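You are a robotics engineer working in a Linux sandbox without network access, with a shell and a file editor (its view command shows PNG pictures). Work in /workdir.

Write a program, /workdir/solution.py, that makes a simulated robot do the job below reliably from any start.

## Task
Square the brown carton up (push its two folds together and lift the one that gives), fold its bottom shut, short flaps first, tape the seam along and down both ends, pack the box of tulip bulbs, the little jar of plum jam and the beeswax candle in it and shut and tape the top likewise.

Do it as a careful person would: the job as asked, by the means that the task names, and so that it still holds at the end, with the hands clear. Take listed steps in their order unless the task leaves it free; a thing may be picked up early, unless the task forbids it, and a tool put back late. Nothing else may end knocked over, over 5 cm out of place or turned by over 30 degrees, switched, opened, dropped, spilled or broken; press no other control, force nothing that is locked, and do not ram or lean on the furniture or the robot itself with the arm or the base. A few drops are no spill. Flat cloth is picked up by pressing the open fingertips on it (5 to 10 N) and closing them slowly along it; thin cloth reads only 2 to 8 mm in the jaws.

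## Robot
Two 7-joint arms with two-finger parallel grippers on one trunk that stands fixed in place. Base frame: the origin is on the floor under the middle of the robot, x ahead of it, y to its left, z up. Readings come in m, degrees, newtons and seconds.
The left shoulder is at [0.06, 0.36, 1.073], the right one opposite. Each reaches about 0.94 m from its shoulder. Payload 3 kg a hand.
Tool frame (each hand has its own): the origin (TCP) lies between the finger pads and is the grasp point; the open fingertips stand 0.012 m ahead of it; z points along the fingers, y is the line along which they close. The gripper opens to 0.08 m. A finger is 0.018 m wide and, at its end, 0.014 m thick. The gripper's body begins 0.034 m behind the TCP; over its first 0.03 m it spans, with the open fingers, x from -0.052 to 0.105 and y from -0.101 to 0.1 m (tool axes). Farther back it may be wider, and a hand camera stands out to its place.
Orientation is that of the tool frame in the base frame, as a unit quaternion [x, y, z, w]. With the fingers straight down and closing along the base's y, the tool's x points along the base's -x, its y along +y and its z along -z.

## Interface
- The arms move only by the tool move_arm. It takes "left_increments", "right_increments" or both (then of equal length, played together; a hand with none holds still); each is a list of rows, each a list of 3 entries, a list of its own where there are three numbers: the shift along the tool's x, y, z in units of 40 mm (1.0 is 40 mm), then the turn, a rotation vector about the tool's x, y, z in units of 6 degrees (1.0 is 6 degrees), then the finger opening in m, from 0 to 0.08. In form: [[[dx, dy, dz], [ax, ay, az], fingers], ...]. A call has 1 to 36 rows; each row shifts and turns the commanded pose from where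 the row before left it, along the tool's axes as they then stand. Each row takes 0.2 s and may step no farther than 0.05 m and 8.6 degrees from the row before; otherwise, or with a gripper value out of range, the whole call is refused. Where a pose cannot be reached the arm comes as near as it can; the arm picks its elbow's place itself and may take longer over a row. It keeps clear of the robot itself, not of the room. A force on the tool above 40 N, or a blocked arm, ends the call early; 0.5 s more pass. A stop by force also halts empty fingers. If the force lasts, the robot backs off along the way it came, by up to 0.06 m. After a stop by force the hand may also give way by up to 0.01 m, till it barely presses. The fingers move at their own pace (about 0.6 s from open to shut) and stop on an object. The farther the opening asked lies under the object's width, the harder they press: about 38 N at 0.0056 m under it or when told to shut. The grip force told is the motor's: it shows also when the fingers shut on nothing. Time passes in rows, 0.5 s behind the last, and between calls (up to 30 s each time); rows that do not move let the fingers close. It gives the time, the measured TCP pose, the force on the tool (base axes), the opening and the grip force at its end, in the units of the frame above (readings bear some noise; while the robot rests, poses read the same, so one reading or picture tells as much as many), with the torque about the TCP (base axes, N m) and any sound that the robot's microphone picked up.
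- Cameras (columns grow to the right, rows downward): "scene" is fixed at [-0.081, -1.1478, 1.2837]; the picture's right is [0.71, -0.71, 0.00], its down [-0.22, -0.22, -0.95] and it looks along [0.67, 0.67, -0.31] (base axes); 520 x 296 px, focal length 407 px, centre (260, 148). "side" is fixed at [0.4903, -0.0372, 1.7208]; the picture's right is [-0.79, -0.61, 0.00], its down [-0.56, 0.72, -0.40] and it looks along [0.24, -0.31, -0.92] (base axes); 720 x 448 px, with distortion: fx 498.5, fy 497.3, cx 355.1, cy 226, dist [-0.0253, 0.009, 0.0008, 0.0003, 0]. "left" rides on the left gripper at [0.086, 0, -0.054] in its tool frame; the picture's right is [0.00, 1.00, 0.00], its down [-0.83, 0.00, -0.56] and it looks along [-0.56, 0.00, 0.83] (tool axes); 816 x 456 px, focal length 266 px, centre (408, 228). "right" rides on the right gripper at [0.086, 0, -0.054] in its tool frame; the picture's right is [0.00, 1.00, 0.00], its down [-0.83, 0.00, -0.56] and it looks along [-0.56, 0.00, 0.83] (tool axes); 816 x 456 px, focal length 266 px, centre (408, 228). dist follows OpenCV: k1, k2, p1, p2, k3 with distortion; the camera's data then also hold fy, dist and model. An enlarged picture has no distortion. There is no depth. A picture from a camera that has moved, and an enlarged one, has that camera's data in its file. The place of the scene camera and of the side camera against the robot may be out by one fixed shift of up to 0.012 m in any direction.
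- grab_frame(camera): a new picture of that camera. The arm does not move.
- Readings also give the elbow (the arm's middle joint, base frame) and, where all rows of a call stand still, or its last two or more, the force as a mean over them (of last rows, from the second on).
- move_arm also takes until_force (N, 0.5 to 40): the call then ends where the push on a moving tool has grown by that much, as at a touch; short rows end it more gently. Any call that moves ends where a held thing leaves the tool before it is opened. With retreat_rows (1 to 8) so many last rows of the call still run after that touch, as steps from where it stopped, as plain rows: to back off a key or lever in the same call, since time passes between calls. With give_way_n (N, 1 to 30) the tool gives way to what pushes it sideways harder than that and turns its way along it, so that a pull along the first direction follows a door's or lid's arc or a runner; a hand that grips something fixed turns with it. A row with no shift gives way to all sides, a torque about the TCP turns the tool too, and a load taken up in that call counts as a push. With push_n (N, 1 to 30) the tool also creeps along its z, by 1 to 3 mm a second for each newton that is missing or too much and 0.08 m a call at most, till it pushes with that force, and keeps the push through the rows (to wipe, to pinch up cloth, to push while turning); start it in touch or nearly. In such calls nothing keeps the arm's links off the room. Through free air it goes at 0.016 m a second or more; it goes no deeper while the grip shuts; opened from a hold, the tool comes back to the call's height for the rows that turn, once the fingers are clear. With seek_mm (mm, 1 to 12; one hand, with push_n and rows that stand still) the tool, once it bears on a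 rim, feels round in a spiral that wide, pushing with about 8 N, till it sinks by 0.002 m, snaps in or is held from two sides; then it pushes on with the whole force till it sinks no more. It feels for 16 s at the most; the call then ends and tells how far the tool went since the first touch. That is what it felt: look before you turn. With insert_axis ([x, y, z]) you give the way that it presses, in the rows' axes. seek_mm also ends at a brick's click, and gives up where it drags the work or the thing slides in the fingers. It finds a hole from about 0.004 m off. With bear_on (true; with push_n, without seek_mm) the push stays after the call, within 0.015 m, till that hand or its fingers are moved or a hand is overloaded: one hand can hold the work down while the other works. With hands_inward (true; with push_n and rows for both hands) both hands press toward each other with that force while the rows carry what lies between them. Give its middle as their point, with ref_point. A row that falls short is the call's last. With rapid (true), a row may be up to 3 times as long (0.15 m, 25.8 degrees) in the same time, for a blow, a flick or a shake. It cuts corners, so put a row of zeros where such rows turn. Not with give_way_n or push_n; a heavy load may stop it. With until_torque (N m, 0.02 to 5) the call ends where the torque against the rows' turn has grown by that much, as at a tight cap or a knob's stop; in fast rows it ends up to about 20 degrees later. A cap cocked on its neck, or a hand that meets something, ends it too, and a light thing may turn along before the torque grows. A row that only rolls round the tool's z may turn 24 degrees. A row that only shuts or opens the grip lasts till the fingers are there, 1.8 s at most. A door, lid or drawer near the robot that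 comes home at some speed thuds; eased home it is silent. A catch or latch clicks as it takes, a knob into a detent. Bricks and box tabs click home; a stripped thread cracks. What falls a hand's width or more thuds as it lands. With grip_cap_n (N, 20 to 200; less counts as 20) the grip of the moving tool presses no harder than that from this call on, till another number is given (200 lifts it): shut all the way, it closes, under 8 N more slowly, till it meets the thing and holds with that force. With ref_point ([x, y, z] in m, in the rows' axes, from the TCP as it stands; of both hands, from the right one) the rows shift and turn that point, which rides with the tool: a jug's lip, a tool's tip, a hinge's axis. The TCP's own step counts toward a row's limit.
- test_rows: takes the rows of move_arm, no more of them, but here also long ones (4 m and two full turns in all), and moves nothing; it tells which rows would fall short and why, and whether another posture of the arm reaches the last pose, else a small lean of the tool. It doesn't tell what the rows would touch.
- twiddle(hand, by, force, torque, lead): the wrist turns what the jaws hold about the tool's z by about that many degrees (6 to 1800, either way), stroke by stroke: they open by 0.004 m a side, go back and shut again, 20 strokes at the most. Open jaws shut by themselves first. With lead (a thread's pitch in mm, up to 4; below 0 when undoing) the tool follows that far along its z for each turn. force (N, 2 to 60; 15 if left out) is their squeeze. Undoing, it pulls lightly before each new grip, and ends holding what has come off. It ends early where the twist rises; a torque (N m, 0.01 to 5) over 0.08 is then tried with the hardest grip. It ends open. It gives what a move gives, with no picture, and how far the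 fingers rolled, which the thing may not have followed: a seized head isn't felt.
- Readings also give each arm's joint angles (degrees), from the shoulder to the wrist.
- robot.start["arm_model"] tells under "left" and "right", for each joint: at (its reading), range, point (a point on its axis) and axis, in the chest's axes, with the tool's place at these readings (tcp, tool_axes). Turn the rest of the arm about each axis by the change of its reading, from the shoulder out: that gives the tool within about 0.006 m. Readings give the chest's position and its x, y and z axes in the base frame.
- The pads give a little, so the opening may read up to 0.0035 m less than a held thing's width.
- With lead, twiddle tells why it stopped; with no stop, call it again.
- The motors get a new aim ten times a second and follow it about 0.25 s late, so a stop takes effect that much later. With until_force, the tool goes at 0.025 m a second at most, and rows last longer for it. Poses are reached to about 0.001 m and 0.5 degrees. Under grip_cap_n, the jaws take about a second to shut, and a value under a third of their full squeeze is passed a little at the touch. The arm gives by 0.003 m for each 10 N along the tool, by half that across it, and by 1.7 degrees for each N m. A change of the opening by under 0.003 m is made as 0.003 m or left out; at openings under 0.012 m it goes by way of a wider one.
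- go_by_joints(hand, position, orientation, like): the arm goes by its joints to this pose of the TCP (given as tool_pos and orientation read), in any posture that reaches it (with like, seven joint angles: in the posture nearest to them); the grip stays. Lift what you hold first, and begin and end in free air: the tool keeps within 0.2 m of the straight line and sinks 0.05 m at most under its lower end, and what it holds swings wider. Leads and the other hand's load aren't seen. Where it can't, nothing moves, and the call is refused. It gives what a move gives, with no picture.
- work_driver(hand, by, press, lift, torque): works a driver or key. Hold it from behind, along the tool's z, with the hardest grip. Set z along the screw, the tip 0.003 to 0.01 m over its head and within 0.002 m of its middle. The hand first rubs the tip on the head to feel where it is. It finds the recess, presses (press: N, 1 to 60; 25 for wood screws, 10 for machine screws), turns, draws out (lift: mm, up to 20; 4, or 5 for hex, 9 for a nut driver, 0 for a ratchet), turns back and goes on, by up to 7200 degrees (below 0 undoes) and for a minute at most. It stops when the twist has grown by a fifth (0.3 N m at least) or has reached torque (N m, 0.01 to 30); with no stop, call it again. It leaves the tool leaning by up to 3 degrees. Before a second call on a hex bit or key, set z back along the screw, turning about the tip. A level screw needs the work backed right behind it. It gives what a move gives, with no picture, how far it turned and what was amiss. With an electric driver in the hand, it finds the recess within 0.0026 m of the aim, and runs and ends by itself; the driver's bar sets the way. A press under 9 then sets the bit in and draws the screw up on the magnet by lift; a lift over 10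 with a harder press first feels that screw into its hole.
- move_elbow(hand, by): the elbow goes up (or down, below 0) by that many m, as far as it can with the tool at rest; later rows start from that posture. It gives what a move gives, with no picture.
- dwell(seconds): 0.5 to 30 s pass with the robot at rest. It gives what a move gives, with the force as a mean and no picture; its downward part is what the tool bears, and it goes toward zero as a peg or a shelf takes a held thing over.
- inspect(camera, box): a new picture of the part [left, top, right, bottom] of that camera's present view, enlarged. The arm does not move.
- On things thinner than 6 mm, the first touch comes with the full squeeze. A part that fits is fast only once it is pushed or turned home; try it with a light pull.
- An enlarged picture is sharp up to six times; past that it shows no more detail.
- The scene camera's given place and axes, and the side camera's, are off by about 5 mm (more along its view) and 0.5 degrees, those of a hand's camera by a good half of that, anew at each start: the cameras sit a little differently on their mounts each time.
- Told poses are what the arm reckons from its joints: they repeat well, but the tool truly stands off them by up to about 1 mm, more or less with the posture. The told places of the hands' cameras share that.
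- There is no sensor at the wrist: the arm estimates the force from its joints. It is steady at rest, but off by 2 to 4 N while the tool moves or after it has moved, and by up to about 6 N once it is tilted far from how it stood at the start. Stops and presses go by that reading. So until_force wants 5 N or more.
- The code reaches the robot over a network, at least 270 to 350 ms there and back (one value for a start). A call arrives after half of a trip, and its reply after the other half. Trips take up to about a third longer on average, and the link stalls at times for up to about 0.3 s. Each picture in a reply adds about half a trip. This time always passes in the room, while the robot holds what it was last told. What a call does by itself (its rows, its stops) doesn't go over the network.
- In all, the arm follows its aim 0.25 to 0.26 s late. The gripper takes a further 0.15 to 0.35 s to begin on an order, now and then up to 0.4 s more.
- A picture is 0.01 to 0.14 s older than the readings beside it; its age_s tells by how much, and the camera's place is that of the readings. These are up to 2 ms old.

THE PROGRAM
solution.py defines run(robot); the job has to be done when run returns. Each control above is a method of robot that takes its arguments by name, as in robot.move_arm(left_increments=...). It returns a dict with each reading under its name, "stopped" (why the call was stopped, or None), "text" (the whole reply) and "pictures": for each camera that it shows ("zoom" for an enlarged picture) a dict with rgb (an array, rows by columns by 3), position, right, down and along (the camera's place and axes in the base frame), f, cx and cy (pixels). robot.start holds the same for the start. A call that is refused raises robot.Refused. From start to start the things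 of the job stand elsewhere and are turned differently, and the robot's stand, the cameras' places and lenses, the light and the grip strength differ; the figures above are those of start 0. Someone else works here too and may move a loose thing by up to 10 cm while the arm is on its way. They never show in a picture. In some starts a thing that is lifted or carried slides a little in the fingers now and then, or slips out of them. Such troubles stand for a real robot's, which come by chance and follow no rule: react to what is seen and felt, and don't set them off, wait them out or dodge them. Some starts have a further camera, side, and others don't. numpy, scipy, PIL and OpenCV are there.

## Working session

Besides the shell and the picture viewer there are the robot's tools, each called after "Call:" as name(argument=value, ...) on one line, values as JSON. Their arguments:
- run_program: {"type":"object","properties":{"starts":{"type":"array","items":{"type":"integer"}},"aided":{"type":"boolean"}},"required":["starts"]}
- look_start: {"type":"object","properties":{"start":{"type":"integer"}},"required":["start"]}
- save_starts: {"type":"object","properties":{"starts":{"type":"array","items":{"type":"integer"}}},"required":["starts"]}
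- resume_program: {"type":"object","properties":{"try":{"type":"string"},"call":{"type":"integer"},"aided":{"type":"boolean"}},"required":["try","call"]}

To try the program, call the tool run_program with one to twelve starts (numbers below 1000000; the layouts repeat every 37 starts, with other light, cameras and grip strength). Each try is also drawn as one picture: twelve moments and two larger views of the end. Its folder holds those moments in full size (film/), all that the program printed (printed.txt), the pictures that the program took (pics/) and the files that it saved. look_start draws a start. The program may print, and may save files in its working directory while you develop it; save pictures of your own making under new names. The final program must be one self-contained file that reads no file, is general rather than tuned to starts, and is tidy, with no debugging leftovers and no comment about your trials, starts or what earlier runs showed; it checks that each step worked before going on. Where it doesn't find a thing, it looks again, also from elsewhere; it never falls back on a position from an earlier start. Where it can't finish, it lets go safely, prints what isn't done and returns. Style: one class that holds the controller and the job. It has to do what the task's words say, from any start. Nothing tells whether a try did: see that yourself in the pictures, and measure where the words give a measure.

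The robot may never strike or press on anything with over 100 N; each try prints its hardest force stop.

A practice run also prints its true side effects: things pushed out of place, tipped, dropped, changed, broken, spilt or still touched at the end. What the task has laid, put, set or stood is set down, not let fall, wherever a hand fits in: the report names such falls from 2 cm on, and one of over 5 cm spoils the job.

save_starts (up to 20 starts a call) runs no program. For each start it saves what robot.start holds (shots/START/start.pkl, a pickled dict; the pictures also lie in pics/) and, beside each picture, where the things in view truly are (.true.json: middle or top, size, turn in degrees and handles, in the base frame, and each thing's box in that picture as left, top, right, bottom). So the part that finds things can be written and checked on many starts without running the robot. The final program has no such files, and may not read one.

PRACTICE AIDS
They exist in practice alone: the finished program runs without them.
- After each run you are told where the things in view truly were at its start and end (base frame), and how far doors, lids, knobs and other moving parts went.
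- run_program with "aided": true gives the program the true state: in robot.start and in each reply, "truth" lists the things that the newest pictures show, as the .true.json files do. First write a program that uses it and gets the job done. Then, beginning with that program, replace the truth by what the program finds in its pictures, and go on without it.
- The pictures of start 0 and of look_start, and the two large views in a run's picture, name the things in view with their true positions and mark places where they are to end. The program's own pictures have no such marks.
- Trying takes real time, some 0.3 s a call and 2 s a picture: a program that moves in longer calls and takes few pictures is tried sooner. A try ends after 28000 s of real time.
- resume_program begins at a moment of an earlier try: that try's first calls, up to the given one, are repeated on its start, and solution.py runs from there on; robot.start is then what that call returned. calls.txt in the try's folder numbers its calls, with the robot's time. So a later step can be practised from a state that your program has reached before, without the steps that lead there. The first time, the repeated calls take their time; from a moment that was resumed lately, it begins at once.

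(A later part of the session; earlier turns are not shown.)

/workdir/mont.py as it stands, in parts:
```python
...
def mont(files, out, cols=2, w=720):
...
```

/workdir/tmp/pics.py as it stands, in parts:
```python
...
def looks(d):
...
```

```bash
cd /workdir && sed -n 1,330p src/d_job.py
```

```text
    # ---------------------------------------------------------------- loose things

    def clearance(self, points, skip):
        """The least distance of the points from all loose things but one."""
        return np.min([block_distance(points, *place, SHAPES[name]).min(-1) + (name == skip)
                       for name, place in self.things.items()], axis=0)

    @staticmethod
    def grasp_pose(name, foot, yaw, pitch=0, depth=0.0, gap=OPEN):
        """The hand on an upright thing, its camera toward `yaw` and raised by `pitch` degrees."""
        if name == GUN:
            return foot + turn(UP, yaw) @ GUN_GRIP, leaning(-heading(yaw), GUN_PITCH, -heading(yaw)), min(gap, 0.06)
        return by_tip(foot + UP * (SHAPES[name][3] - depth), leaning(-heading(yaw), pitch, heading(yaw)), gap)

    def ease(self, name, pose):
        """How hard the pose is for the right hand: strain of the arm and lack of room."""
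        room = self.clearance(pose[0] + hand_underside(pose[2]) @ pose[1].T, name)
        return self.posture("right", pose, forearm=(0,))[0] + 500 * max(0.0, 0.012 - room)

    def reach_for(self, name, pitch, depth):
        """Brings the open right hand round a thing, looking on the way. Returns whether it got there."""
        def pose(height):
            foot, yaw = self.things[name]
            return shifted(self.grasp_pose(name, foot, yaw + twist, pitch, depth), UP * height - heading(yaw) * 0.008 * (name == GUN))

        foot, yaw = self.things[name]
        options = {GUN: [0], TULIPS: [0, 180]}.get(name, range(0, 360, 30))
        twist = min(options, key=lambda twist: self.ease(name, self.grasp_pose(name, foot, yaw + twist, pitch, depth)))
        high, low = (0.16, 0.05) if name == GUN else (0.12, 0.04)
        self.travel(right=[pose(high), pose(0)])
        if self.find_thing(name) > 0.02:
            return False
        self.hover(right=pose(low))
        if self.find_thing(name) > 0.012:
            return False
        self.move(right=pose(low))
        return not self.move(right=pose(0), step=0.005, until_force=7)

    def pick(self, name, pitch=0, depth=0.0):
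        """Takes a thing with the right hand and lifts it."""
        for _ in range(5):
            if self.reach_for(name, pitch, depth):
                if name == GUN:         # a finger is slid up to the roll, which then braces the grip
                    self.grip("right", HANDLE + 0.003)
                    self.move(right=shifted(self.aim["right"], heading(self.things[GUN][1]) * 0.012), step=0.003, settle=1)
                self.grip("right", 0.0, grip_cap_n=200 if name == GUN else 20)
                if -0.007 < self.gap("right") - (HANDLE if name == GUN else 2 * SHAPES[name][1]) < 0.003:
                    self.held, self.hold = name, (pitch, depth)
                    self.homes.setdefault(name, self.things[name])
                    self.move(right=shifted(self.aim["right"], UP * 0.085), step=0.02)
                    return
                self.grip("right", 0.06 if name == GUN else OPEN)
            self.rise(0.18, ["right"])
        raise RuntimeError("could not take hold of the " + name)

    def set_down(self, pose):
        """Lowers what the right hand holds till it stands, and lets it go."""
        self.hover(right=shifted(pose, UP * 0.02), step=0.025)
        self.move(right=shifted(pose, -UP * 0.003), step=0.004, until_force=6)
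        self.held = None
        self.grip("right", min(OPEN, self.gap("right") + 0.014))

    def stand_down(self, name, foot, yaw, pitch=0, depth=0.0):
        """Carries the held thing to a place on the table."""
        pose = self.grasp_pose(name, foot, yaw, pitch, depth, 0.0)
        self.travel(right=[shifted(pose, UP * (0.22 if name == GUN else 0.085)), pose], pace=0.7)
        self.set_down(pose)
        self.things[name] = foot, yaw
        self.rise(0.18, ["right"])

    def free_spot(self, name, pitch, depth):
        """A place for a good outside the work area and off the flat carton's way there."""
        half_a, half_n = SHAPES[name][:2]
        ring = [(x * half_a, y * half_n, 0) for x, y in itertools.product((-1, 0, 1), repeat=2)]
        options = []
        for yaw in (90, 135, 180, 225, 270):
            feet = np.array([(x, y, TABLE) for x in np.arange(0.54, 0.80, 0.01) for y in np.arange(WORK_EDGE - 0.22, WORK_EDGE, 0.01)])
            outline = feet[:, None] + ring @ turn(UP, yaw).T
            room = np.min([self.clearance(outline, name), WORK_EDGE + 0.02 - outline[..., 1].max(1), outline[..., 0].min(1) - 0.52]
                          + [block_distance(outline, self.middle + (FLAT_PLACE - self.middle) * part, self.yaw, (0.17, 0.119, 0, 0.01)).min(1)
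                             for part in np.linspace(0, 1, 5)], axis=0)
            room = np.minimum(room, 0.035) - 0.04 * np.abs(feet[:, 0] - 0.68)
            for index in np.argsort(-room)[:12:4]:
                pose = self.grasp_pose(name, feet[index], yaw, pitch, depth, 2 * half_n + 0.014)
                options.append((self.ease(name, pose) - 100 * room[index], feet[index], yaw))
        return min(options, key=lambda option: option[0])[1:]

    def make_room(self):
        """Stands the goods aside that are where the carton is to be made up."""
        for name in (TULIPS, CANDLE, JAR):
            if self.things[name][0][1] + SHAPES[name][1] > WORK_EDGE:
                self.pick(name, 8, 0.02)
                self.stand_down(name, *self.free_spot(name, 8, 0.02), 8, 0.02)

    # ---------------------------------------------------------------- squaring up

    @property
    def a(self):
        return heading(self.yaw)

    @property
    def n(self):
        return heading(self.yaw + 90)

    def approach(self, ways):
        """Travels over the carton and looks, till it is where the hands expect it. ways() gives their poses."""
        for _ in range(4):
            left, right = ways()
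            self.travel(left, right)
            if self.find_carton(list(by_hand(left, right))) < 0.02:
                return
        raise RuntimeError("the carton is not where it was seen")

    def lay_flat(self):
        """Slides the flat carton to its place under the fingertips: with one hand till both reach it."""
        def hands(part, height):
            away, twist = FLAT_PLACE - self.middle, np.clip(wrap(FLAT_YAW - self.yaw), -50, 50)
            tip = self.middle + away * part + UP * (0.0095 + height)
            if not both:
                return None, by_tip(tip, leaning(heading(180), 8, heading(180)), OPEN)
            reach = 0.12 / max(1.0, 1.2 * abs(heading(-90 - twist / 2) @ self.n))
            out = heading(90 + twist * (part - 0.5))
            return [by_tip(tip + out * reach * side, frame(-UP, out * side), 0.03) for side in (1, -1)]

        for _ in range(6):
            distance = np.linalg.norm(FLAT_PLACE - self.middle)
            if distance < 0.02 and abs(wrap(FLAT_YAW - self.yaw)) < 4:
                return
            both = distance < 0.05
            self.approach(lambda: together(hands(0, 0.14), hands(1, 0)))
            self.hover(*hands(0, 0.01))
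            self.move(*hands(0, -0.005), step=0.004, settle=1)
            self.move(*together(*[hands(part, -0.005) for part in np.linspace(0, 1, 6)[1:]]), step=0.01, spin=3, settle=1)
            self.move(*together(hands(1, 0.03), hands(1, 0.12)), slack=0.05)
            self.rise(0.24, ["right"])
            self.middle, self.yaw = FLAT_PLACE, self.yaw + both * np.clip(wrap(FLAT_YAW - self.yaw), -50, 50)
            self.find_carton(["right"])
        raise RuntimeError("the flat carton would not slide to its place")

    def push_folds(self, extra):
        """Pushes the two folds together and lifts the one that gives; the left hand stays at its fold."""
        def finger(fold, out, lean, height):
            tilt = np.radians(lean)
            return by_tip(fold + out * 0.009 * np.cos(tilt) + UP * (0.009 * abs(np.sin(tilt)) + height), leaning(out, lean, out), 0.0)

        def hands(angle, squeeze, height=0.0):
            a, swing = self.a, np.radians(angle)
            near = self.middle - a * (LONG_WALL + SHORT_WALL) / 2
            far = near + a * LONG_WALL + SHORT_WALL * (a * np.cos(swing) + UP * np.sin(swing))
            return (finger(near + a * squeeze, -a, np.interp(angle, [35, 75], [4, 30]), height + 0.0007),
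                    finger(far - a * squeeze, a, np.interp(angle, [20, 45], [8, -8]), height - np.interp(angle, [25, 55], [0, 0.004])))

        start = self.wall
        self.approach(lambda: together(hands(start, -0.018, 0.12), hands(85, 0)))
        self.hover(*hands(start, -0.018, 0.012))
        self.move(*together(hands(start, -0.018), hands(start, 0.006)), step=0.004, settle=1)
        if start < 15:
            self.move(*together(*[hands(angle, squeeze + extra) for angle, squeeze in ((6, 0.009), (10, 0.012), (15, 0.012))]),
                      step=0.003, settle=1)
        self.move(*together(*[hands(angle, np.interp(angle, [20, 30, 45, 75, 85], [0.010, 0.005, 0.0025, 0.0025, 0]))
                              for angle in spaced(max(start, 20), 85, 5)]), step=0.01, spin=3, settle=1)
        self.move(right=[hands(angle, 0.002 - 0.0005 * (85 - angle))[1] for angle in spaced(80, 40)], step=0.015)
        self.wall = max(start, 34)

    def corner_pose(self, angle, press):
        """The right fingertips astride the raised fold of the opened carton."""
        a, gap, swing = self.a, 0.024, np.radians(angle)
        rotation = leaning(a, 90 - np.interp(angle, [60, 90, 120, 170], [35, 48, 62, 85]), -self.n)
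        fold = self.middle + a * (LONG_WALL - SHORT_WALL) / 2 + UP * 0.0035 + SHORT_WALL * (a * np.cos(swing) + UP * np.sin(swing))
        inward = -a * np.cos(swing / 2) - UP * np.sin(swing / 2)
        depth = gap / 2 / np.tan(swing / 2) - 0.0035 / np.sin(swing / 2)
        return by_tip(fold + inward * (depth + press), rotation, gap)

    def bend_square(self):
        """Bends the walls well past square, so that they spring back to square."""
        self.rise(0.2, ["right"])
        self.travel(right=[shifted(self.corner_pose(60, -0.10), UP * 0.04)] + [self.corner_pose(x, 0) for x in (45, 90, 135)])
        self.find_carton(["right"])
        if self.wall < 22:
            raise RuntimeError("the flat carton did not open")
        self.move(right=self.corner_pose(self.wall, -0.025), step=0.03)
        self.move(right=self.corner_pose(self.wall, 0.008), step=0.005)
        self.move(right=[self.corner_pose(angle, 0.008) for angle in spaced(self.wall + 3, 75, 5)], step=0.01, spin=3)
        angles, backing = spaced(78, 108, 5), self.aim["left"]
        self.move([shifted(backing, -self.a * 0.0013 * (angle - 76)) for angle in angles],
                  [shifted(self.corner_pose(angle, 0.006), -UP * 0.002) for angle in angles], step=0.01, spin=3)
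        self.move(left=[shifted(self.aim["left"], UP * up - self.a * back) for up, back in ((0.01, 0.03), (0.25, 0.04))], slack=0.05)
        angle = 125
        self.move(right=[self.corner_pose(x, 0.006) for x in spaced(110, angle, 5)], step=0.01, spin=3, settle=2)
        while angle < 140 and np.linalg.norm(self.force("right")) < 15:
            angle += 4
            self.move(right=self.corner_pose(angle, 0.006), step=0.005, settle=2)
        self.move(right=[self.corner_pose(x, 0.003 - 0.0006 * max(0, 110 - x)) for x in spaced(angle, 70)], step=0.015, spin=3)
        self.move(right=shifted(self.corner_pose(75, -0.11), UP * 0.05))
        self.wall = 87
        self.find_carton(HANDS)

    def square_up(self):
        for extra in (0.0, 0.003, 0.005):
            if self.wall < 15:
                self.lay_flat()
            self.push_folds(extra)
            self.bend_square()
            if abs(self.wall - 90) < 15:
                return
        raise RuntimeError("the carton does not stay square")

    # ---------------------------------------------------------------- moving the carton

    @staticmethod
    def clamp_pose(point, inward, toward, tilt, gap):
        """Fingertips flat on a wall at `point`, the fingers tilted `toward` a direction along it."""
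        tilt = np.radians(tilt)
        rotation = frame(inward * np.cos(tilt) + toward * np.sin(tilt), -toward)
        return by_tip(point - inward * 0.009 * abs(np.sin(tilt)), rotation, gap)

    def carry(self, clamp, lift, squeeze, count=19):
        """Takes the carton between both hands along clamp(side, part, squeeze), part from 0 to 1."""
        def hands(part, press, height=0.0):
            return [shifted(clamp(side, part, press), UP * height) for side in (-1, 1)]

        parts = np.linspace(0, 1, count)
        self.approach(lambda: together(hands(0, -0.05, 0.14), *[hands(part, 0, lift(part)) for part in parts[::3]]))
        self.hover(*together(hands(0, -0.04), hands(0, -0.012)))
        self.move(*hands(0, squeeze), step=0.004, settle=2)
        self.check_clamp()
        self.move(*hands(0, squeeze, lift(0)), step=0.01)
        self.move(*together(*[hands(part, squeeze, lift(part)) for part in parts[1:]]), step=0.02, spin=5, settle=1)
        self.check_clamp()
        self.move(*hands(1, squeeze, -0.001), step=0.004, settle=1)
        self.move(*hands(1, -0.03), step=0.01)
        self.move(*hands(1, -0.06, 0.2), slack=0.05)

    def clamping(self):
        between = unit(self.pose("left")[0] - self.pose("right")[0])
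        return (self.force("left") - self.force("right")) @ between / 2 > 3

    def check_clamp(self):
        if not self.clamping():
            raise RuntimeError("the carton is not between the hands")

    def stand_bottom_up(self):
        """Tips the squared tube onto its top flaps."""
        def clamp(side, part, squeeze):
            swing = np.radians(self.wall)
            start = self.middle + self.a * SHORT_WALL / 2 * (np.cos(swing) - 1) + UP * (0.003 + SHORT_WALL / 2 * np.sin(swing))
            a = heading(self.yaw + (STAND_YAW - self.yaw) * part)
            tipped = turn(a, -90 * part)
            point = start + (WORK_PLACE + UP * 0.118 - start) * part + tipped @ (UP + a / np.tan(swing)) * 0.02
            return self.clamp_pose(point + side * a * (HALF_A + CARD / 2 - squeeze), -side * a, tipped @ turn(a, 40) @ -UP, 10, 0.035)

        self.carry(clamp, lambda part: np.interp(part, [0, 1 / 3, 2 / 3, 1], [0.03, 0.06, 0.05, 0.02]), 0.004)
        self.stands(STAND_YAW, RIM_BOTTOM_UP)

    def turn_over(self):
        """Turns the carton end over end onto its taped bottom."""
        def clamp(side, part, squeeze):
            start, n = self.middle + UP * 0.108, heading(self.yaw + (TAPE_YAW - self.yaw) * part + 90)
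            point = start + (WORK_PLACE + UP * 0.063 - start) * part - side * n * (HALF_N + CARD / 2 - squeeze)
            return self.clamp_pose(point, side * n, turn(n, 180 * part) @ UP, np.interp(part, [0, 1 / 3, 2 / 3, 1], [-14, -6, 6, 14]), 0.05)

        self.carry(clamp, lambda part: np.interp(part, np.arange(7) / 6, [0.022, 0.075, 0.087, 0.085, 0.082, 0.07, 0.022]), 0.005)
        self.stands(TAPE_YAW, RIM_UPRIGHT)

    def stands(self, yaw, rim):
        """Looks at the carton that was just set down with its upper flaps standing."""
        self.middle, self.yaw, self.rim, self.wall = WORK_PLACE, yaw, rim, 90
        self.flaps = dict.fromkeys((0, 90, 180, 270), 0.0)
        self.view_carton()

    def view_carton(self):
        """Looks at the standing carton with both hands, from the two sides that they reach best."""
        out = self.n if self.yaw > -50 else -self.a
        self.rise(self.rim + 0.11)
        self.travel(*[(self.middle + out * 0.13 * side + UP * (self.rim + 0.17), frame(-UP, out * side), OPEN) for side in (1, -1)])
        self.find_carton(HANDS)

    def in_place(self, leeway=1):
        return np.linalg.norm(WORK_PLACE - self.middle) < 0.011 * leeway and abs(TAPE_YAW - self.yaw) < 3.5 * leeway

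    def put_straight(self):
        """Lifts the carton back to the taping place where the work has pushed it away."""
        def clamp(side, part, squeeze):
            n = heading(self.yaw + (TAPE_YAW - self.yaw) * part + 90)
            point = self.middle + (WORK_PLACE - self.middle) * part + UP * (self.rim - 0.035)
            return self.clamp_pose(point - side * n * (HALF_N + CARD / 2 - squeeze), side * n, -UP, 14, 0.05)

        for _ in range(2):
            if not self.in_place():
                self.carry(clamp, lambda part: 0.012, 0.005, 4)
                self.middle, self.yaw = WORK_PLACE, TAPE_YAW
                self.view_carton()

    def swing_round(self):
        """Slides the open carton to the taping place by a standing long flap."""
        def pinch(part, gap, height=0.0):
            a, n = axes(self.yaw + (TAPE_YAW - self.yaw) * part)
            return self.middle + (WORK_PLACE - self.middle) * part - n * HALF_N + UP * (self.rim + 0.051 + height), frame(-UP, -a), gap

        for _ in range(3):
            if self.in_place(2):
                return
            self.travel(left=self.rest_pose("left"))
            self.approach(lambda: (None, [pinch(0, 0.04, 0.09), pinch(1, 0.04)]))
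            self.move(right=[pinch(0, 0.04, 0.05), pinch(0, 0.04)], step=0.02)
            self.grip("right", 0.0, grip_cap_n=20)
            self.move(right=[pinch(part, 0.0, 0.001) for part in np.linspace(0, 1, 7)[1:]], step=0.015, spin=5)
            self.grip("right", 0.04)
            self.middle, self.yaw = WORK_PLACE, TAPE_YAW
            self.view_carton()
        raise RuntimeError("the carton would not slide to the taping place")

    # ---------------------------------------------------------------- flaps

    def flap_frame(self, flap, angle):
        """The middle of the flap's hinge, the direction to its free edge and its outer face's normal."""
        out, fold = heading(self.yaw + flap), np.radians(angle)
        reach, height = (HALF_N, self.rim) if flap % 180 else (HALF_A, self.rim - SHORT_DROP)
        return self.middle + out * reach + UP * height, UP * np.cos(fold) - out * np.sin(fold), out * np.cos(fold) + UP * np.sin(fold)

    def on_flap(self, flap, angle, side, rotation, radius, clear=0.0):
        """Where a fingertip touches the flap's outer (side 1) or inner (side -1) face."""
        hinge, along, face = self.flap_frame(flap, angle)
        x, y, z = rotation.T
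        face, point = face * side, hinge + along * radius
        if z @ face > 0:                # the flap's edge bears on the finger's flank
            face, point = unit(face - z * (z @ face)), hinge + along * FLAP + z * (FLAP - radius)
        return point + face * (CARD / 2 + clear + 0.009 * abs(face @ x) + 0.007 * abs(face @ y))
```

```bash
cd /workdir && sed -n 330,644p src/d_job.py
```

```text
    def both_fingers(self, flap, angle, side, lean, clear=0.0, radius=0.056, gap=0.04, roll=0):
        """Both fingertips side by side on a flap, the camera outward; `roll` leans the wrist along the hinge."""
        out = heading(self.yaw + flap)
        rotation = turn(out, roll) @ leaning(out, lean, out)
        return by_tip(self.on_flap(flap, angle, side, rotation, radius, clear), rotation, gap)

    def sweep(self, flaps, pose, last):
        """Moves two opposite flaps at once, so that the pushes cancel. pose(flap, angle, clear)."""
        def hands(angle, clear=0.0, height=0.0):
            return [shifted(pose(flap, angle, clear), UP * height) for flap in flaps]

        first = (min if last > 0 else max)(self.flaps[flap] for flap in flaps)
        angles, back = spaced(first, last), spaced(last, 0.45 * last)
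        self.rise(self.rim + 0.13)
        self.approach(lambda: together(hands(first, 0.013, 0.09), *[hands(angle) for angle in angles[::3]]))
        self.move(*together(hands(first, 0.013, 0.05), hands(first, 0.013)), step=0.025)
        self.move(*together(*map(hands, angles)), step=0.012, settle=2)
        self.move(*together(*map(hands, back), hands(back[-1], 0.01, 0.03)), step=0.015)
        self.flaps.update(dict.fromkeys(flaps, 0.5 * last))

    def fold_bottom_shorts(self):
        """Folds the short flaps in deep, the hands passing between the standing long flaps."""
        def pose(flap, angle, clear):
            out = heading(self.yaw + flap)
            rotation = leaning(out, 15, -self.n)
            tip = self.on_flap(flap, angle, 1, rotation, np.interp(angle, [45, 90, 135], [0.05, 0.042, 0.045]), clear)
            return by_tip(tip + rotation[:, 1] * np.sign(rotation[:, 1] @ out) * (OPEN / 2 + 0.007), rotation, OPEN)

        self.sweep((180, 0), pose, 135)
        self.view_carton()

    def spread_top(self):
        """Bends the top flaps outward, so that a hand can reach down into the carton."""
        self.sweep((90, 270), lambda flap, angle, clear: self.both_fingers(flap, angle, -1, 20, clear), -115)
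        self.sweep((180, 0), lambda flap, angle, clear: self.both_fingers(
            flap, angle, -1, 12 if flap else 3, clear, gap=0.0, roll=np.interp(angle, [-100, -40], [10, 18])), -110)
        self.view_carton()

    def fold_top_shorts(self):
        def pose(flap, angle, clear):
            lean = np.interp(angle, [-60, 60], [10, 28] if flap else [-5, 18])
            return self.both_fingers(flap, angle, 1, lean, clear, np.interp(angle, [0, 45, 90], [0.057, 0.055, 0.04]), 0.0, 15)

        self.sweep((180, 0), pose, 106)
        self.view_carton()

    def hold_shorts(self):
        """The left hand catches the near short flap with one finger, follows it in and so gets the other over the far one."""
        def pose(along, height, roll):
            rotation = turn(self.n, -roll) @ leaning(self.n, 5, self.n)
            near_finger = self.middle - self.a * along + self.n * 0.047 + UP * (self.rim - SHORT_DROP + CARD / 2 + height)
            return by_tip(near_finger + rotation[:, 1] * np.sign(rotation[:, 1] @ self.a) * (OPEN / 2 + 0.007), rotation, OPEN)

        def on_edge(angle, height=0.0):
            return pose(HALF_A + 0.002 - FLAP * np.sin(np.radians(angle)), FLAP * np.cos(np.radians(angle)) + height, 15)

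        self.approach(lambda: ([on_edge(40, 0.07), pose(0.047, 0, 0)], self.folding(270, min(self.flaps[270], 10), 0.03, 0.06)))
        start = min(self.flaps[180], 60)
        self.move(left=on_edge(start, 0.012), step=0.02)
        self.move(left=[on_edge(angle) for angle in spaced(start, start + 20, 5)] + [pose(0.047, -0.003, 0)], step=0.006, spin=3, settle=2)

    def folding(self, flap, angle, clear=0.0, height=0.0):
        """Both fingertips on a long flap that is being folded in."""
        out = heading(self.yaw + flap)
        if self.flaps[flap] < -15:
            pose = self.both_fingers(flap, angle, 1, np.interp(angle, [-50, 30], [10, 28]), clear,
                                     np.interp(angle, [0, 45, 90], [0.057, 0.055, 0.037]), 0.02)
        else:                           # pressed on its edge, a standing flap folds without tipping the carton
            hinge, along, face = self.flap_frame(flap, angle)
            rotation = leaning(out, 28, out)
            tip = hinge + along * np.interp(angle, [0, 45, 60, 90], [0.069, 0.067, 0.06, 0.037])
            pose = by_tip(tip + face * np.interp(angle, [45, 90], [0.0015, 0.004]) - rotation[:, 2] * clear, rotation, 0.02)
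        return shifted(pose, -self.a * 0.025 * (out @ self.n) + UP * (height - np.interp(angle, [80, 90], [0, 0.005])))

    def fold_longs(self):
        """Creases the long flaps down; the left hand holds the short flaps till the first long one lies on them."""
        def fold(hand, flap):
            start = min(self.flaps[flap], 10)
            self.travel(**{hand: [self.folding(flap, start, 0.03, 0.06), self.folding(flap, 90)]})
            self.move(**{hand: self.folding(flap, start, 0.016)}, step=0.02)
            self.move(**{hand: [self.folding(flap, angle) for angle in spaced(start, 90)]}, step=0.007, settle=2)
            self.check_shut(hand)

        self.hold_shorts()
        fold("right", 270)
        self.move(left=[shifted(self.aim["left"], UP * up + self.n * out) for up, out in ((0.11, 0), (0.13, 0.06))], step=0.025)
        fold("left", 90)
        self.move(*[[shifted(self.aim[hand], UP * up + self.n * out * side) for up, out in ((0.03, 0.005), (0.06, 0.02), (0.11, 0.05))]
                    for hand, side in zip(HANDS, (1, -1))], step=0.015)
        self.flaps = {0: 88.0, 180: 88.0, 90: 40.0, 270: 40.0}
        self.view_carton()

    def hold_longs(self):
        """The left hand presses both long flaps shut at their near end, a finger on each."""
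        def across(angle, height=0.0):
            hinge, along, face = self.flap_frame(90, angle)
            touch = hinge + along * 0.052 + face * CARD / 2 - self.middle
            tip = self.middle - self.a * 0.065 + UP * (touch[2] + 0.002 + height)
            return by_tip(tip, leaning(-self.a, 12, -self.a), min(OPEN, 2 * np.linalg.norm(touch[:2])))

        self.approach(lambda: ([across(30, 0.09), across(90)], None))
        self.hover(left=across(30, 0.025))
        self.move(left=[across(angle) for angle in spaced(30, 90)] + [across(90, -0.006)], step=0.005, settle=2)
        self.check_shut("left")

    def check_shut(self, hand):
        """The hand must bear on a flap that lies level."""
        position, rotation = self.pose(hand)
        height = (position + rotation[:, 2] * TIP)[2] - 0.009 * abs(rotation[2, 0]) - TABLE - self.rim
        if self.force(hand)[2] < 4 or not -0.003 < height < 0.008:
            raise RuntimeError("a long flap did not fold flat")

    # ---------------------------------------------------------------- tape

    def gun_pose(self, along, height, lean):
        """The roller's axle at `along` on the seam and `height` over the top; the handle leans on by `lean`."""
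        rotation = frame(self.n, UP * np.cos(np.radians(lean)) - self.a * np.sin(np.radians(lean)))
        return self.middle - self.a * along + UP * (self.rim + CARD + height) - rotation @ ROLLER, turn(rotation[:, 1], -GUN_PITCH) @ rotation, 0.0

    def roll(self, *points, **options):
        self.move(right=[self.gun_pose(*point) for point in points], **options)
        if abs(self.gap("right") - HANDLE) > 0.004:
            raise RuntimeError("the tape gun is not fast in the fingers")

    def press_roller(self, start, way, lean, force):
        """Feels from `start` (along, height) in the direction `way` till the roller presses with that force."""
        def load():
            return np.r_[self.force("right"), np.divide(self.state["right_torque"], 0.13)]

        point, push = np.array(start), UP * way[1] - self.a * way[0]
        self.hover(right=self.gun_pose(*point, lean), step=0.01, spin=5)
        self.roll((*point, lean), settle=6)
        lever = self.middle - self.a * point[0] + UP * (self.rim + point[1]) - self.aim["right"][0]
        per_newton = np.r_[push, np.cross(lever, push) / 0.13]
        free, gap, felt = load(), self.gap("right"), -3.0
        for _ in range(10):
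            point += np.multiply(way, 0.0005 * (force + 1.5 - felt))
            self.roll((*point, lean), step=0.003, settle=5)
            felt = max(0.0, (free - load()) @ per_newton / (per_newton @ per_newton))
            if felt > force or (felt > 4 and self.gap("right") > gap + 0.0005):
                return point
        raise RuntimeError("the roller did not meet the carton")

    def steepest(self, side, leans):
        """The first of these leans at which the arm reaches along that end. Steep, the grip bears the most."""
        for lean in leans:
            way = [(0.1, 0.02), (0.128, 0.02), (0.128, -TAIL), (0.11, -TAIL), (0.11, 0.01)]
            if self.in_reach("right", [self.gun_pose(side * along, height, lean + side * 2) for along, height in way]):
                return lean
        raise RuntimeError("the carton's ends are out of the tape gun's reach")

    def start_tape(self, clear):
        """Lays the tape up the far end and on to the flaps. Returns the height at which the roller presses on them."""
        lean = self.steepest(-1, range(-42, -20, 2))
        self.roll((-clear, 0.03, lean), step=0.02, spin=5)
        along = self.press_roller((-clear, -TAIL), (1, 0), lean, 5.5)[0]
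        self.roll((along, -0.008, lean), (along - 0.002, 0.006, lean), (along + 0.004, 0.017, lean), step=0.004)
        height = self.press_roller((-0.096, 0.018), (0, -1), 5, 5.5)[1]
        self.roll((-0.05, height, 0), step=0.005, settle=1)
        return height

    def end_tape(self, clear, height):
        """Lays the tape to the end of the seam and down the near end, and cuts it there."""
        self.roll((0.0, height, 10), (0.05, height, 20), (0.095, height, 30), step=0.008, settle=1)
        lean = self.steepest(1, range(76, 55, -3))
        self.roll((0.102, height, 35), (0.112, height - 0.001, 45), (clear - 0.002, 0.002, lean - 10), (clear, -0.008, lean), step=0.003, spin=5)
        along = self.press_roller((clear, -0.018), (-1, 0), lean, 5.5)[0]
        self.roll((along, -TAIL, lean), step=0.004, settle=2)
        self.roll((along + 0.001, -TAIL, 55), (along + 0.002, -TAIL, CUTTING_LEAN), step=0.015, spin=4, settle=2)
        self.roll((0.16, -TAIL, CUTTING_LEAN), step=0.008)
        self.roll((0.17, 0.08, CUTTING_LEAN), step=0.02)

    def lay_tape(self):
        """One strip over the seam and both ends, while the left hand holds the flaps and so the carton."""
        def beside_seam(height):
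            return by_tip(self.middle + self.n * 0.058 + UP * (self.rim + CARD + 0.005 + height), leaning(self.n, 32, self.n), OPEN)

        clear = HALF_A + CARD / 2 + ROLLER_RADIUS + 0.008
        self.pick(GUN)
        self.rise(0.3, ["right"])
        self.hold_longs()
        self.travel(right=[self.gun_pose(-0.14, 0.05, -25), self.gun_pose(0, 0, 10), self.gun_pose(0.11, -TAIL, 60)], pace=0.75)
        height = self.start_tape(clear)
        lifted = shifted(self.aim["left"], UP * 0.07 - self.a * 0.02)
        self.move(left=lifted, step=0.015)
        self.move(left=shifted(lifted, self.n * 0.15))
        self.travel(left=[shifted(beside_seam(0.06), self.n * 0.07), beside_seam(0)])
        self.move(left=beside_seam(0.01), step=0.02)
        self.move(left=beside_seam(-0.007), step=0.004, settle=1)
        self.end_tape(clear, height)
        self.flaps = dict.fromkeys(self.flaps, 90.0)
        self.leave_carton()
        self.stand_down(GUN, *self.homes[GUN])

    def leave_carton(self):
        """Takes the left hand off the carton, then the gun, and eases the right arm."""
        self.move(left=[shifted(self.aim["left"], UP * up + self.n * out) for up, out in ((0.05, 0.02), (0.12, 0.2))], slack=0.05)
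        self.hover(right=self.gun_pose(0.0, 0.13, 5), slack=0.05)
        self.state = self.robot.move_elbow(hand="right", by=0.3)
        joints = self.posture("right", self.aim["right"])[1]
        if np.abs(joints - self.joints("right")).max() > np.radians(30):
            self.by_joints("right", self.aim["right"], joints)

    def taped(self):
        """Looks whether the flaps are shut, with tape along the seam and down both ends."""
        self.view_carton()
        if min(self.flaps[90], self.flaps[270]) < 80:
            return False
        self.travel(left=self.rest_pose("left"))
        for side in (1, -1):
            self.travel(right=(self.middle + self.a * 0.14 * side + UP * (self.rim + 0.1), frame(-UP, self.a * side), OPEN))
            if not self.tape_in_view(side):
                return False
        return True

    def tape(self):
        if min(self.flaps.values()) < 80 or not self.taped():
            self.put_straight()
            self.lay_tape()
            if not self.taped():
                raise RuntimeError("the tape does not cover the seam and both ends")
        self.return_gun()

    def return_gun(self):
        """Sees to it that the gun lies where it was first taken from."""
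        (foot, yaw), (home, home_yaw) = self.things[GUN], self.homes[GUN]
        if np.linalg.norm(foot - home) > 0.025 or abs(wrap(yaw - home_yaw)) > 15:
            self.pick(GUN)
            self.rise(0.25, ["right"])
            self.stand_down(GUN, home, home_yaw)

    # ---------------------------------------------------------------- packing

    def pack(self, name):
        along, across, bearing, roll, pitch, depth = PACKING[name]

        def inside(height):
            foot = self.middle + self.a * along + self.n * across + UP * (FLOOR + SHAPES[name][1] * abs(np.sin(np.radians(roll))))
            position, rotation, _ = self.grasp_pose(name, np.zeros(3), self.yaw + bearing, pitch, depth)
            tilt = turn(heading(self.yaw + bearing), roll)
            return foot + tilt @ position + UP * height, tilt @ rotation, 0.0

        self.travel(left=(self.middle + self.n * 0.26 + UP * 0.24, leaning(self.n, 10, self.n), OPEN))
        self.pick(name, pitch, depth)
        self.rise(0.21, ["right"])
        self.travel(right=[inside(0.16), inside(0)], pace=0.6)
        self.find_carton(HANDS)
        self.hover(right=inside(0.15))
        self.set_down(inside(0))
        self.move(right=shifted(self.aim["right"], UP * 0.05), step=0.01)
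        del self.things[name]
        self.view_carton()

    # ---------------------------------------------------------------- the job

    def steps(self):
        """The job in its order, each step with what it is called."""
        return [("find the things", self.survey),
                ("clear the work area", self.make_room),
                ("square the carton up", self.square_up),
                ("stand it bottom up", self.stand_bottom_up),
                ("fold the short bottom flaps", self.fold_bottom_shorts),
                ("slide it to the taping place", self.swing_round),
                ("fold the long bottom flaps", self.fold_longs),
                ("tape the bottom", self.tape),
                ("turn the carton over", self.turn_over),
                ("spread the top flaps", self.spread_top),
                *[("pack the " + name, lambda name=name: self.pack(name)) for name in PACKING],
                ("fold the short top flaps", self.fold_top_shorts),
                ("fold the long top flaps", self.fold_longs),
                ("tape the top", self.tape)]

    def let_go(self):
        """Sets down whatever is held and takes the hands away; the left one holds the carton till last."""
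        self.take_stock(HANDS)
        if self.gap("right") < 0.01:
            self.held = None
        if self.held is None:
            if self.clamping() and abs(self.aim["right"][1][2, 2]) < 0.5:
                self.move(*[shifted(self.aim[hand], -UP * 0.1) for hand in HANDS], step=0.005, slack=0.1, until_force=5)
            self.move(*[(position - rotation[:, 2] * 0.025, rotation, max(gap, 0.04))
                        for position, rotation, gap in map(self.aim.get, HANDS)], step=0.01, slack=0.1)
        if self.held == GUN and self.aim["right"][1][2, 2] > -0.5:
            self.move(right=shifted(self.aim["right"], UP * 0.12), step=0.015, slack=0.1)
            self.leave_carton()
        self.rise(0.3)
        if self.held:
            self.travel(left=self.rest_pose("left"))
            self.stand_down(self.held, *self.things[self.held], *self.hold)

    def attempt(self, name, step):
        """Does a step. After trouble it lets go, looks at everything anew and tries again."""
        for again in range(4):
            try:
                if again:
                    self.let_go()
                    self.look_round()
                step()
                return True
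            except (RuntimeError, self.robot.Refused) as trouble:
                print(f"Trying to {name}: {trouble}")
        return False

    def work(self):
        steps = self.steps()
        while steps and self.attempt(*steps[0]):
            steps.pop(0)
        try:
            if steps:
                print("Not done: " + ", ".join(name for name, _ in steps))
                self.let_go()
            self.travel(*map(self.rest_pose, HANDS))
        except (RuntimeError, self.robot.Refused) as trouble:
            print(f"Taking the hands away: {trouble}")
```

```bash
cd /workdir && cat tmp/pics.py mont.py && ls runs | tail -30 && python3 - <<'E'
import sys; sys.path.insert(0,'tmp')
from pics import looks
L=looks('runs/'+[d for d in __import__('os').listdir('runs') if d.startswith('078_start5')][0])
for e in L: print(e['n'],e['who'],e['cam'],e['rim'],e['held'])
print(L[0].keys())
E
```

```text
import json,glob,os,numpy as np
def looks(d):
    L=[json.loads(l) for l in open(d+'/looks.jsonl')]
    out=[]; 
    J=[(p,json.load(open(p))) for p in sorted(glob.glob(d+'/pics/*_left.json')+glob.glob(d+'/pics/*_right.json'))]
    k=0
    for l in L:
        if l['cam'] not in('left','right'): continue
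        for i in range(k,len(J)):
            p,j=J[i]
            if p.endswith(l['cam']+'.json') and np.allclose(j['position'],l['position'],atol=2e-4) and not os.path.basename(p).startswith('000'):
                l['png']=p[:-4]+'png'; l['camera']=j; out.append(l); k=i+1; break
    return out
if __name__=='__main__':
    import sys
    for d in sys.argv[2:]:
        print(' '.join(l['png'] for l in looks(d) if sys.argv[1] in '>'.join(l['who'])),end=' ')
import sys
from PIL import Image, ImageDraw
def mont(files, out, cols=2, w=720):
    ims=[]
    for f in files:
        im=Image.open(f).convert('RGB'); h=int(im.height*w/im.width); im=im.resize((w,h),Image.LANCZOS)
        ImageDraw.Draw(im).text((3,3),f.split('/')[-1],fill=(255,255,0)); ims.append(im)
    rows=[ims[i:i+cols] for i in range(0,len(ims),cols)]
    H=sum(max(i.height for i in r) for r in rows)
    M=Image.new('RGB',(w*cols,H)); y=0
    for r in rows:
        for j,i in enumerate(r): M.paste(i,(j*w,y))
        y+=max(i.height for i in r)
    M.save(out)
if __name__=='__main__':
    mont(sys.argv[4:],sys.argv[1],int(sys.argv[2]),int(sys.argv[3]))
061_start1
062_start1
063_start1
064_start1
065_start1
066_start1
067_start2
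068_start1
069_start1
070_start1
071_start1
072_start1
073_start1
074_start1
075_start1
076_start0
076_start2
076_start26
076_start3
076_start4
076_start5
077_start4
077_start5
077_start6
077_start8
077_start9
078_start10
078_start11
078_start5
078_start8
3 ['find_all', 'look'] left None None
4 ['find_all', 'look'] right None None
7 ['find_thing', 'look'] right None None
9 ['find_thing', 'look'] right None None
20 ['find_thing', 'look'] right None None
22 ['find_thing', 'look'] right None None
25 ['find_thing', 'look'] right None None
27 ['find_thing', 'look'] right None None
38 ['true_carton', 'look'] right None None
44 ['true_carton', 'look'] right None None
46 ['true_carton', 'look'] left None None
47 ['true_carton', 'look'] right None None
53 ['true_carton', 'look'] right None None
55 ['true_carton', 'look'] left None None
56 ['true_carton', 'look'] right None None
64 ['true_carton', 'look'] right None None
77 ['true_carton', 'look'] left None None
78 ['true_carton', 'look'] right None None
80 ['true_carton', 'look'] left None None
81 ['true_carton', 'look'] right None None
91 ['true_carton', 'look'] left 0.167 None
92 ['true_carton', 'look'] right 0.167 None
94 ['true_carton', 'look'] left 0.167 None
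95 ['true_carton', 'look'] right 0.167 None
101 ['true_carton', 'look'] left 0.167 None
102 ['true_carton', 'look'] right 0.167 None
105 ['true_carton', 'look'] right 0.167 None
112 ['true_carton', 'look'] left 0.167 None
113 ['true_carton', 'look'] right 0.167 None
116 ['true_carton', 'look'] left 0.167 None
117 ['true_carton', 'look'] right 0.167 None
130 ['true_carton', 'look'] left 0.167 None
131 ['true_carton', 'look'] right 0.167 None
133 ['find_thing', 'look'] right 0.167 None
135 ['find_thing', 'look'] right 0.167 None
144 ['true_carton', 'look'] left 0.167 tape gun
196 ['true_carton', 'look'] left 0.167 None
197 ['true_carton', 'look'] right 0.167 None
200 ['tape_in_view', 'look'] right 0.167 None
202 ['tape_in_view', 'look'] right 0.167 None
204 ['true_carton', 'look'] left 0.167 None
205 ['true_carton', 'look'] right 0.167 None
215 ['true_carton', 'look'] left 0.098 None
216 ['true_carton', 'look'] right 0.098 None
219 ['true_carton', 'look'] left 0.098 None
220 ['true_carton', 'look'] right 0.098 None
228 ['true_carton', 'look'] left 0.098 None
229 ['true_carton', 'look'] right 0.098 None
236 ['true_carton', 'look'] left 0.098 None
237 ['true_carton', 'look'] right 0.098 None
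240 ['find_thing', 'look'] right 0.098 None
242 ['find_thing', 'look'] right 0.098 None
249 ['true_carton', 'look'] left 0.098 box of tulip bulbs
250 ['true_carton', 'look'] right 0.098 box of tulip bulbs
258 ['true_carton', 'look'] left 0.098 None
259 ['true_carton', 'look'] right 0.098 None
262 ['find_thing', 'look'] right 0.098 None
264 ['find_thing', 'look'] right 0.098 None
272 ['true_carton', 'look'] left 0.098 jar of plum jam
273 ['true_carton', 'look'] right 0.098 jar of plum jam
282 ['true_carton', 'look'] left 0.098 None
283 ['true_carton', 'look'] right 0.098 None
286 ['find_thing', 'look'] right 0.098 None
288 ['find_thing', 'look'] right 0.098 None
295 ['true_carton', 'look'] left 0.098 beeswax candle
296 ['true_carton', 'look'] right 0.098 beeswax candle
304 ['true_carton', 'look'] left 0.098 None
305 ['true_carton', 'look'] right 0.098 None
308 ['true_carton', 'look'] left 0.098 None
309 ['true_carton', 'look'] right 0.098 None
316 ['true_carton', 'look'] left 0.098 None
317 ['true_carton', 'look'] right 0.098 None
319 ['true_carton', 'look'] left 0.098 None
320 ['true_carton', 'look'] right 0.098 None
333 ['true_carton', 'look'] left 0.098 None
334 ['true_carton', 'look'] right 0.098 None
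336 ['find_thing', 'look'] right 0.098 None
338 ['find_thing', 'look'] right 0.098 None
347 ['true_carton', 'look'] left 0.098 tape gun
403 ['true_carton', 'look'] left 0.098 None
404 ['true_carton', 'look'] right 0.098 None
407 ['tape_in_view', 'look'] right 0.098 None
409 ['tape_in_view', 'look'] right 0.098 None
dict_keys(['n', 'who', 'cam', 'truth', 'rim', 'held', 'flaps', 'middle', 'yaw', 'wall', 'things', 'tool', 'position', 'png', 'camera'])
```

```bash
cd /workdir && python3 - <<'E'
import sys; sys.path.insert(0,'tmp'); sys.path.insert(0,'.')
from pics import looks
from mont import mont
L=looks('runs/078_start5')
f=[e['png'] for e in L]
mont(f[:20],'tmp/m1.png',4,480)
mont(f[20:44],'tmp/m2.png',4,480)
mont(f[44:76],'tmp/m3.png',4,440)
import json
print(json.dumps(L[22]['truth'])[:5000])
E
```

```text
{"brown carton": {"name": "brown carton", "centre": [0.565, -0.146, 0.889], "size": [0.2, 0.096, 0.004], "yaw": -80.0, "tilt": 90, "foot_top_z": [0.841, 0.937]}, "box of tulip bulbs": {"name": "box of tulip bulbs", "centre": [0.788, -0.581, 0.791], "size": [0.09, 0.052, 0.042], "yaw": -134.0, "tilt": 0, "foot_top_z": [0.77, 0.812]}, "brown carton inside": {"name": "brown carton inside", "top": [0.635, -0.134, 0.931], "size": [0.188, 0.128], "yaw": -80.0}, "little jar of plum jam": {"name": "little jar of plum jam", "centre": [0.685, -0.587, 0.804], "size": [0.054, 0.054, 0.068], "yaw": -74.0, "tilt": 0, "foot_top_z": [0.77, 0.838]}, "beeswax candle": {"name": "beeswax candle", "centre": [0.599, -0.599, 0.797], "size": [0.048, 0.048, 0.054], "yaw": 120.0, "tilt": 0, "foot_top_z": [0.77, 0.824]}, "brown carton right bottom flap": {"name": "brown carton right bottom flap", "centre": [0.652, -0.234, 0.969], "handles": [[0.63, -0.238, 0.996]], "moves": "turns", "axis":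 [-0.99, -0.17, 0.0], "pivot": [0.652, -0.234, 0.933], "now": 0.0, "shut_open": [90.0, 0.0]}, "brown carton left bottom flap": {"name": "brown carton left bottom flap", "centre": [0.618, -0.033, 0.969], "handles": [[0.64, -0.03, 0.996]], "moves": "turns", "axis": [0.99, 0.17, 0.0], "pivot": [0.618, -0.033, 0.933], "now": -0.0, "shut_open": [90.0, 0.0]}, "brown carton right wall": {"name": "brown carton right wall", "centre": [0.653, -0.234, 0.889], "moves": "turns", "axis": [0.0, 0.0, 1.0], "pivot": [0.583, -0.244, 0.889], "now": 90.1, "shut_open": [90.0, 0.0]}, "brown carton left wall": {"name": "brown carton left wall", "centre": [0.618, -0.033, 0.889], "moves": "turns", "axis": [0.0, 0.0, 1.0], "pivot": [0.688, -0.023, 0.889], "now": 90.1, "shut_open": [90.0, 0.0]}, "brown carton front bottom flap": {"name": "brown carton front bottom flap", "centre": [0.565, -0.146, 0.973], "handles": [[0.559, -0.114, 1.0]], "moves": "turns", "axis": [-0.17, 0.99, 0.0], "pivot": [0.565, -0.146, 0.937], "now": 0.0, "shut_open": [90.0, 0.0]}, "brown carton back bottom flap": {"name": "brown carton back bottom flap", "centre": [0.706, -0.122, 0.973], "handles": [[0.712, -0.153, 1.0]], "moves": "turns", "axis": [0.17, -0.99, 0.0], "pivot": [0.706, -0.122, 0.937], "now": 0.0, "shut_open": [90.0, 0.0]}, "brown carton back wall": {"name": "brown carton back wall", "centre": [0.706, -0.122, 0.889], "moves": "turns", "axis": [0.0, 0.0, 1.0], "pivot": [0.721, -0.22, 0.889], "now": 89.9, "shut_open": [90.0, 0.0]}, "brown carton right top flap": {"name": "brown carton right top flap", "centre": [0.652, -0.234, 0.809], "handles": [[0.652, -0.234, 0.782]], "moves": "turns", "axis": [0.99, 0.17, 0.0], "pivot": [0.652, -0.234, 0.845], "now": 0.0, "shut_open": [90.0, 0.0]}, "brown carton left top flap":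 {"name": "brown carton left top flap", "centre": [0.618, -0.033, 0.809], "handles": [[0.618, -0.033, 0.782]], "moves": "turns", "axis": [-0.99, -0.17, 0.0], "pivot": [0.618, -0.033, 0.845], "now": -0.0, "shut_open": [90.0, 0.0]}, "brown carton front top flap": {"name": "brown carton front top flap", "centre": [0.565, -0.146, 0.805], "handles": [[0.566, -0.146, 0.778]], "moves": "turns", "axis": [0.17, -0.99, 0.0], "pivot": [0.565, -0.146, 0.841], "now": 0.9, "shut_open": [90.0, 0.0]}, "brown carton back top flap": {"name": "brown carton back top flap", "centre": [0.706, -0.122, 0.805], "handles": [[0.706, -0.122, 0.778]], "moves": "turns", "axis": [-0.17, 0.99, 0.0], "pivot": [0.706, -0.122, 0.841], "now": -0.2, "shut_open": [90.0, 0.0]}}
```

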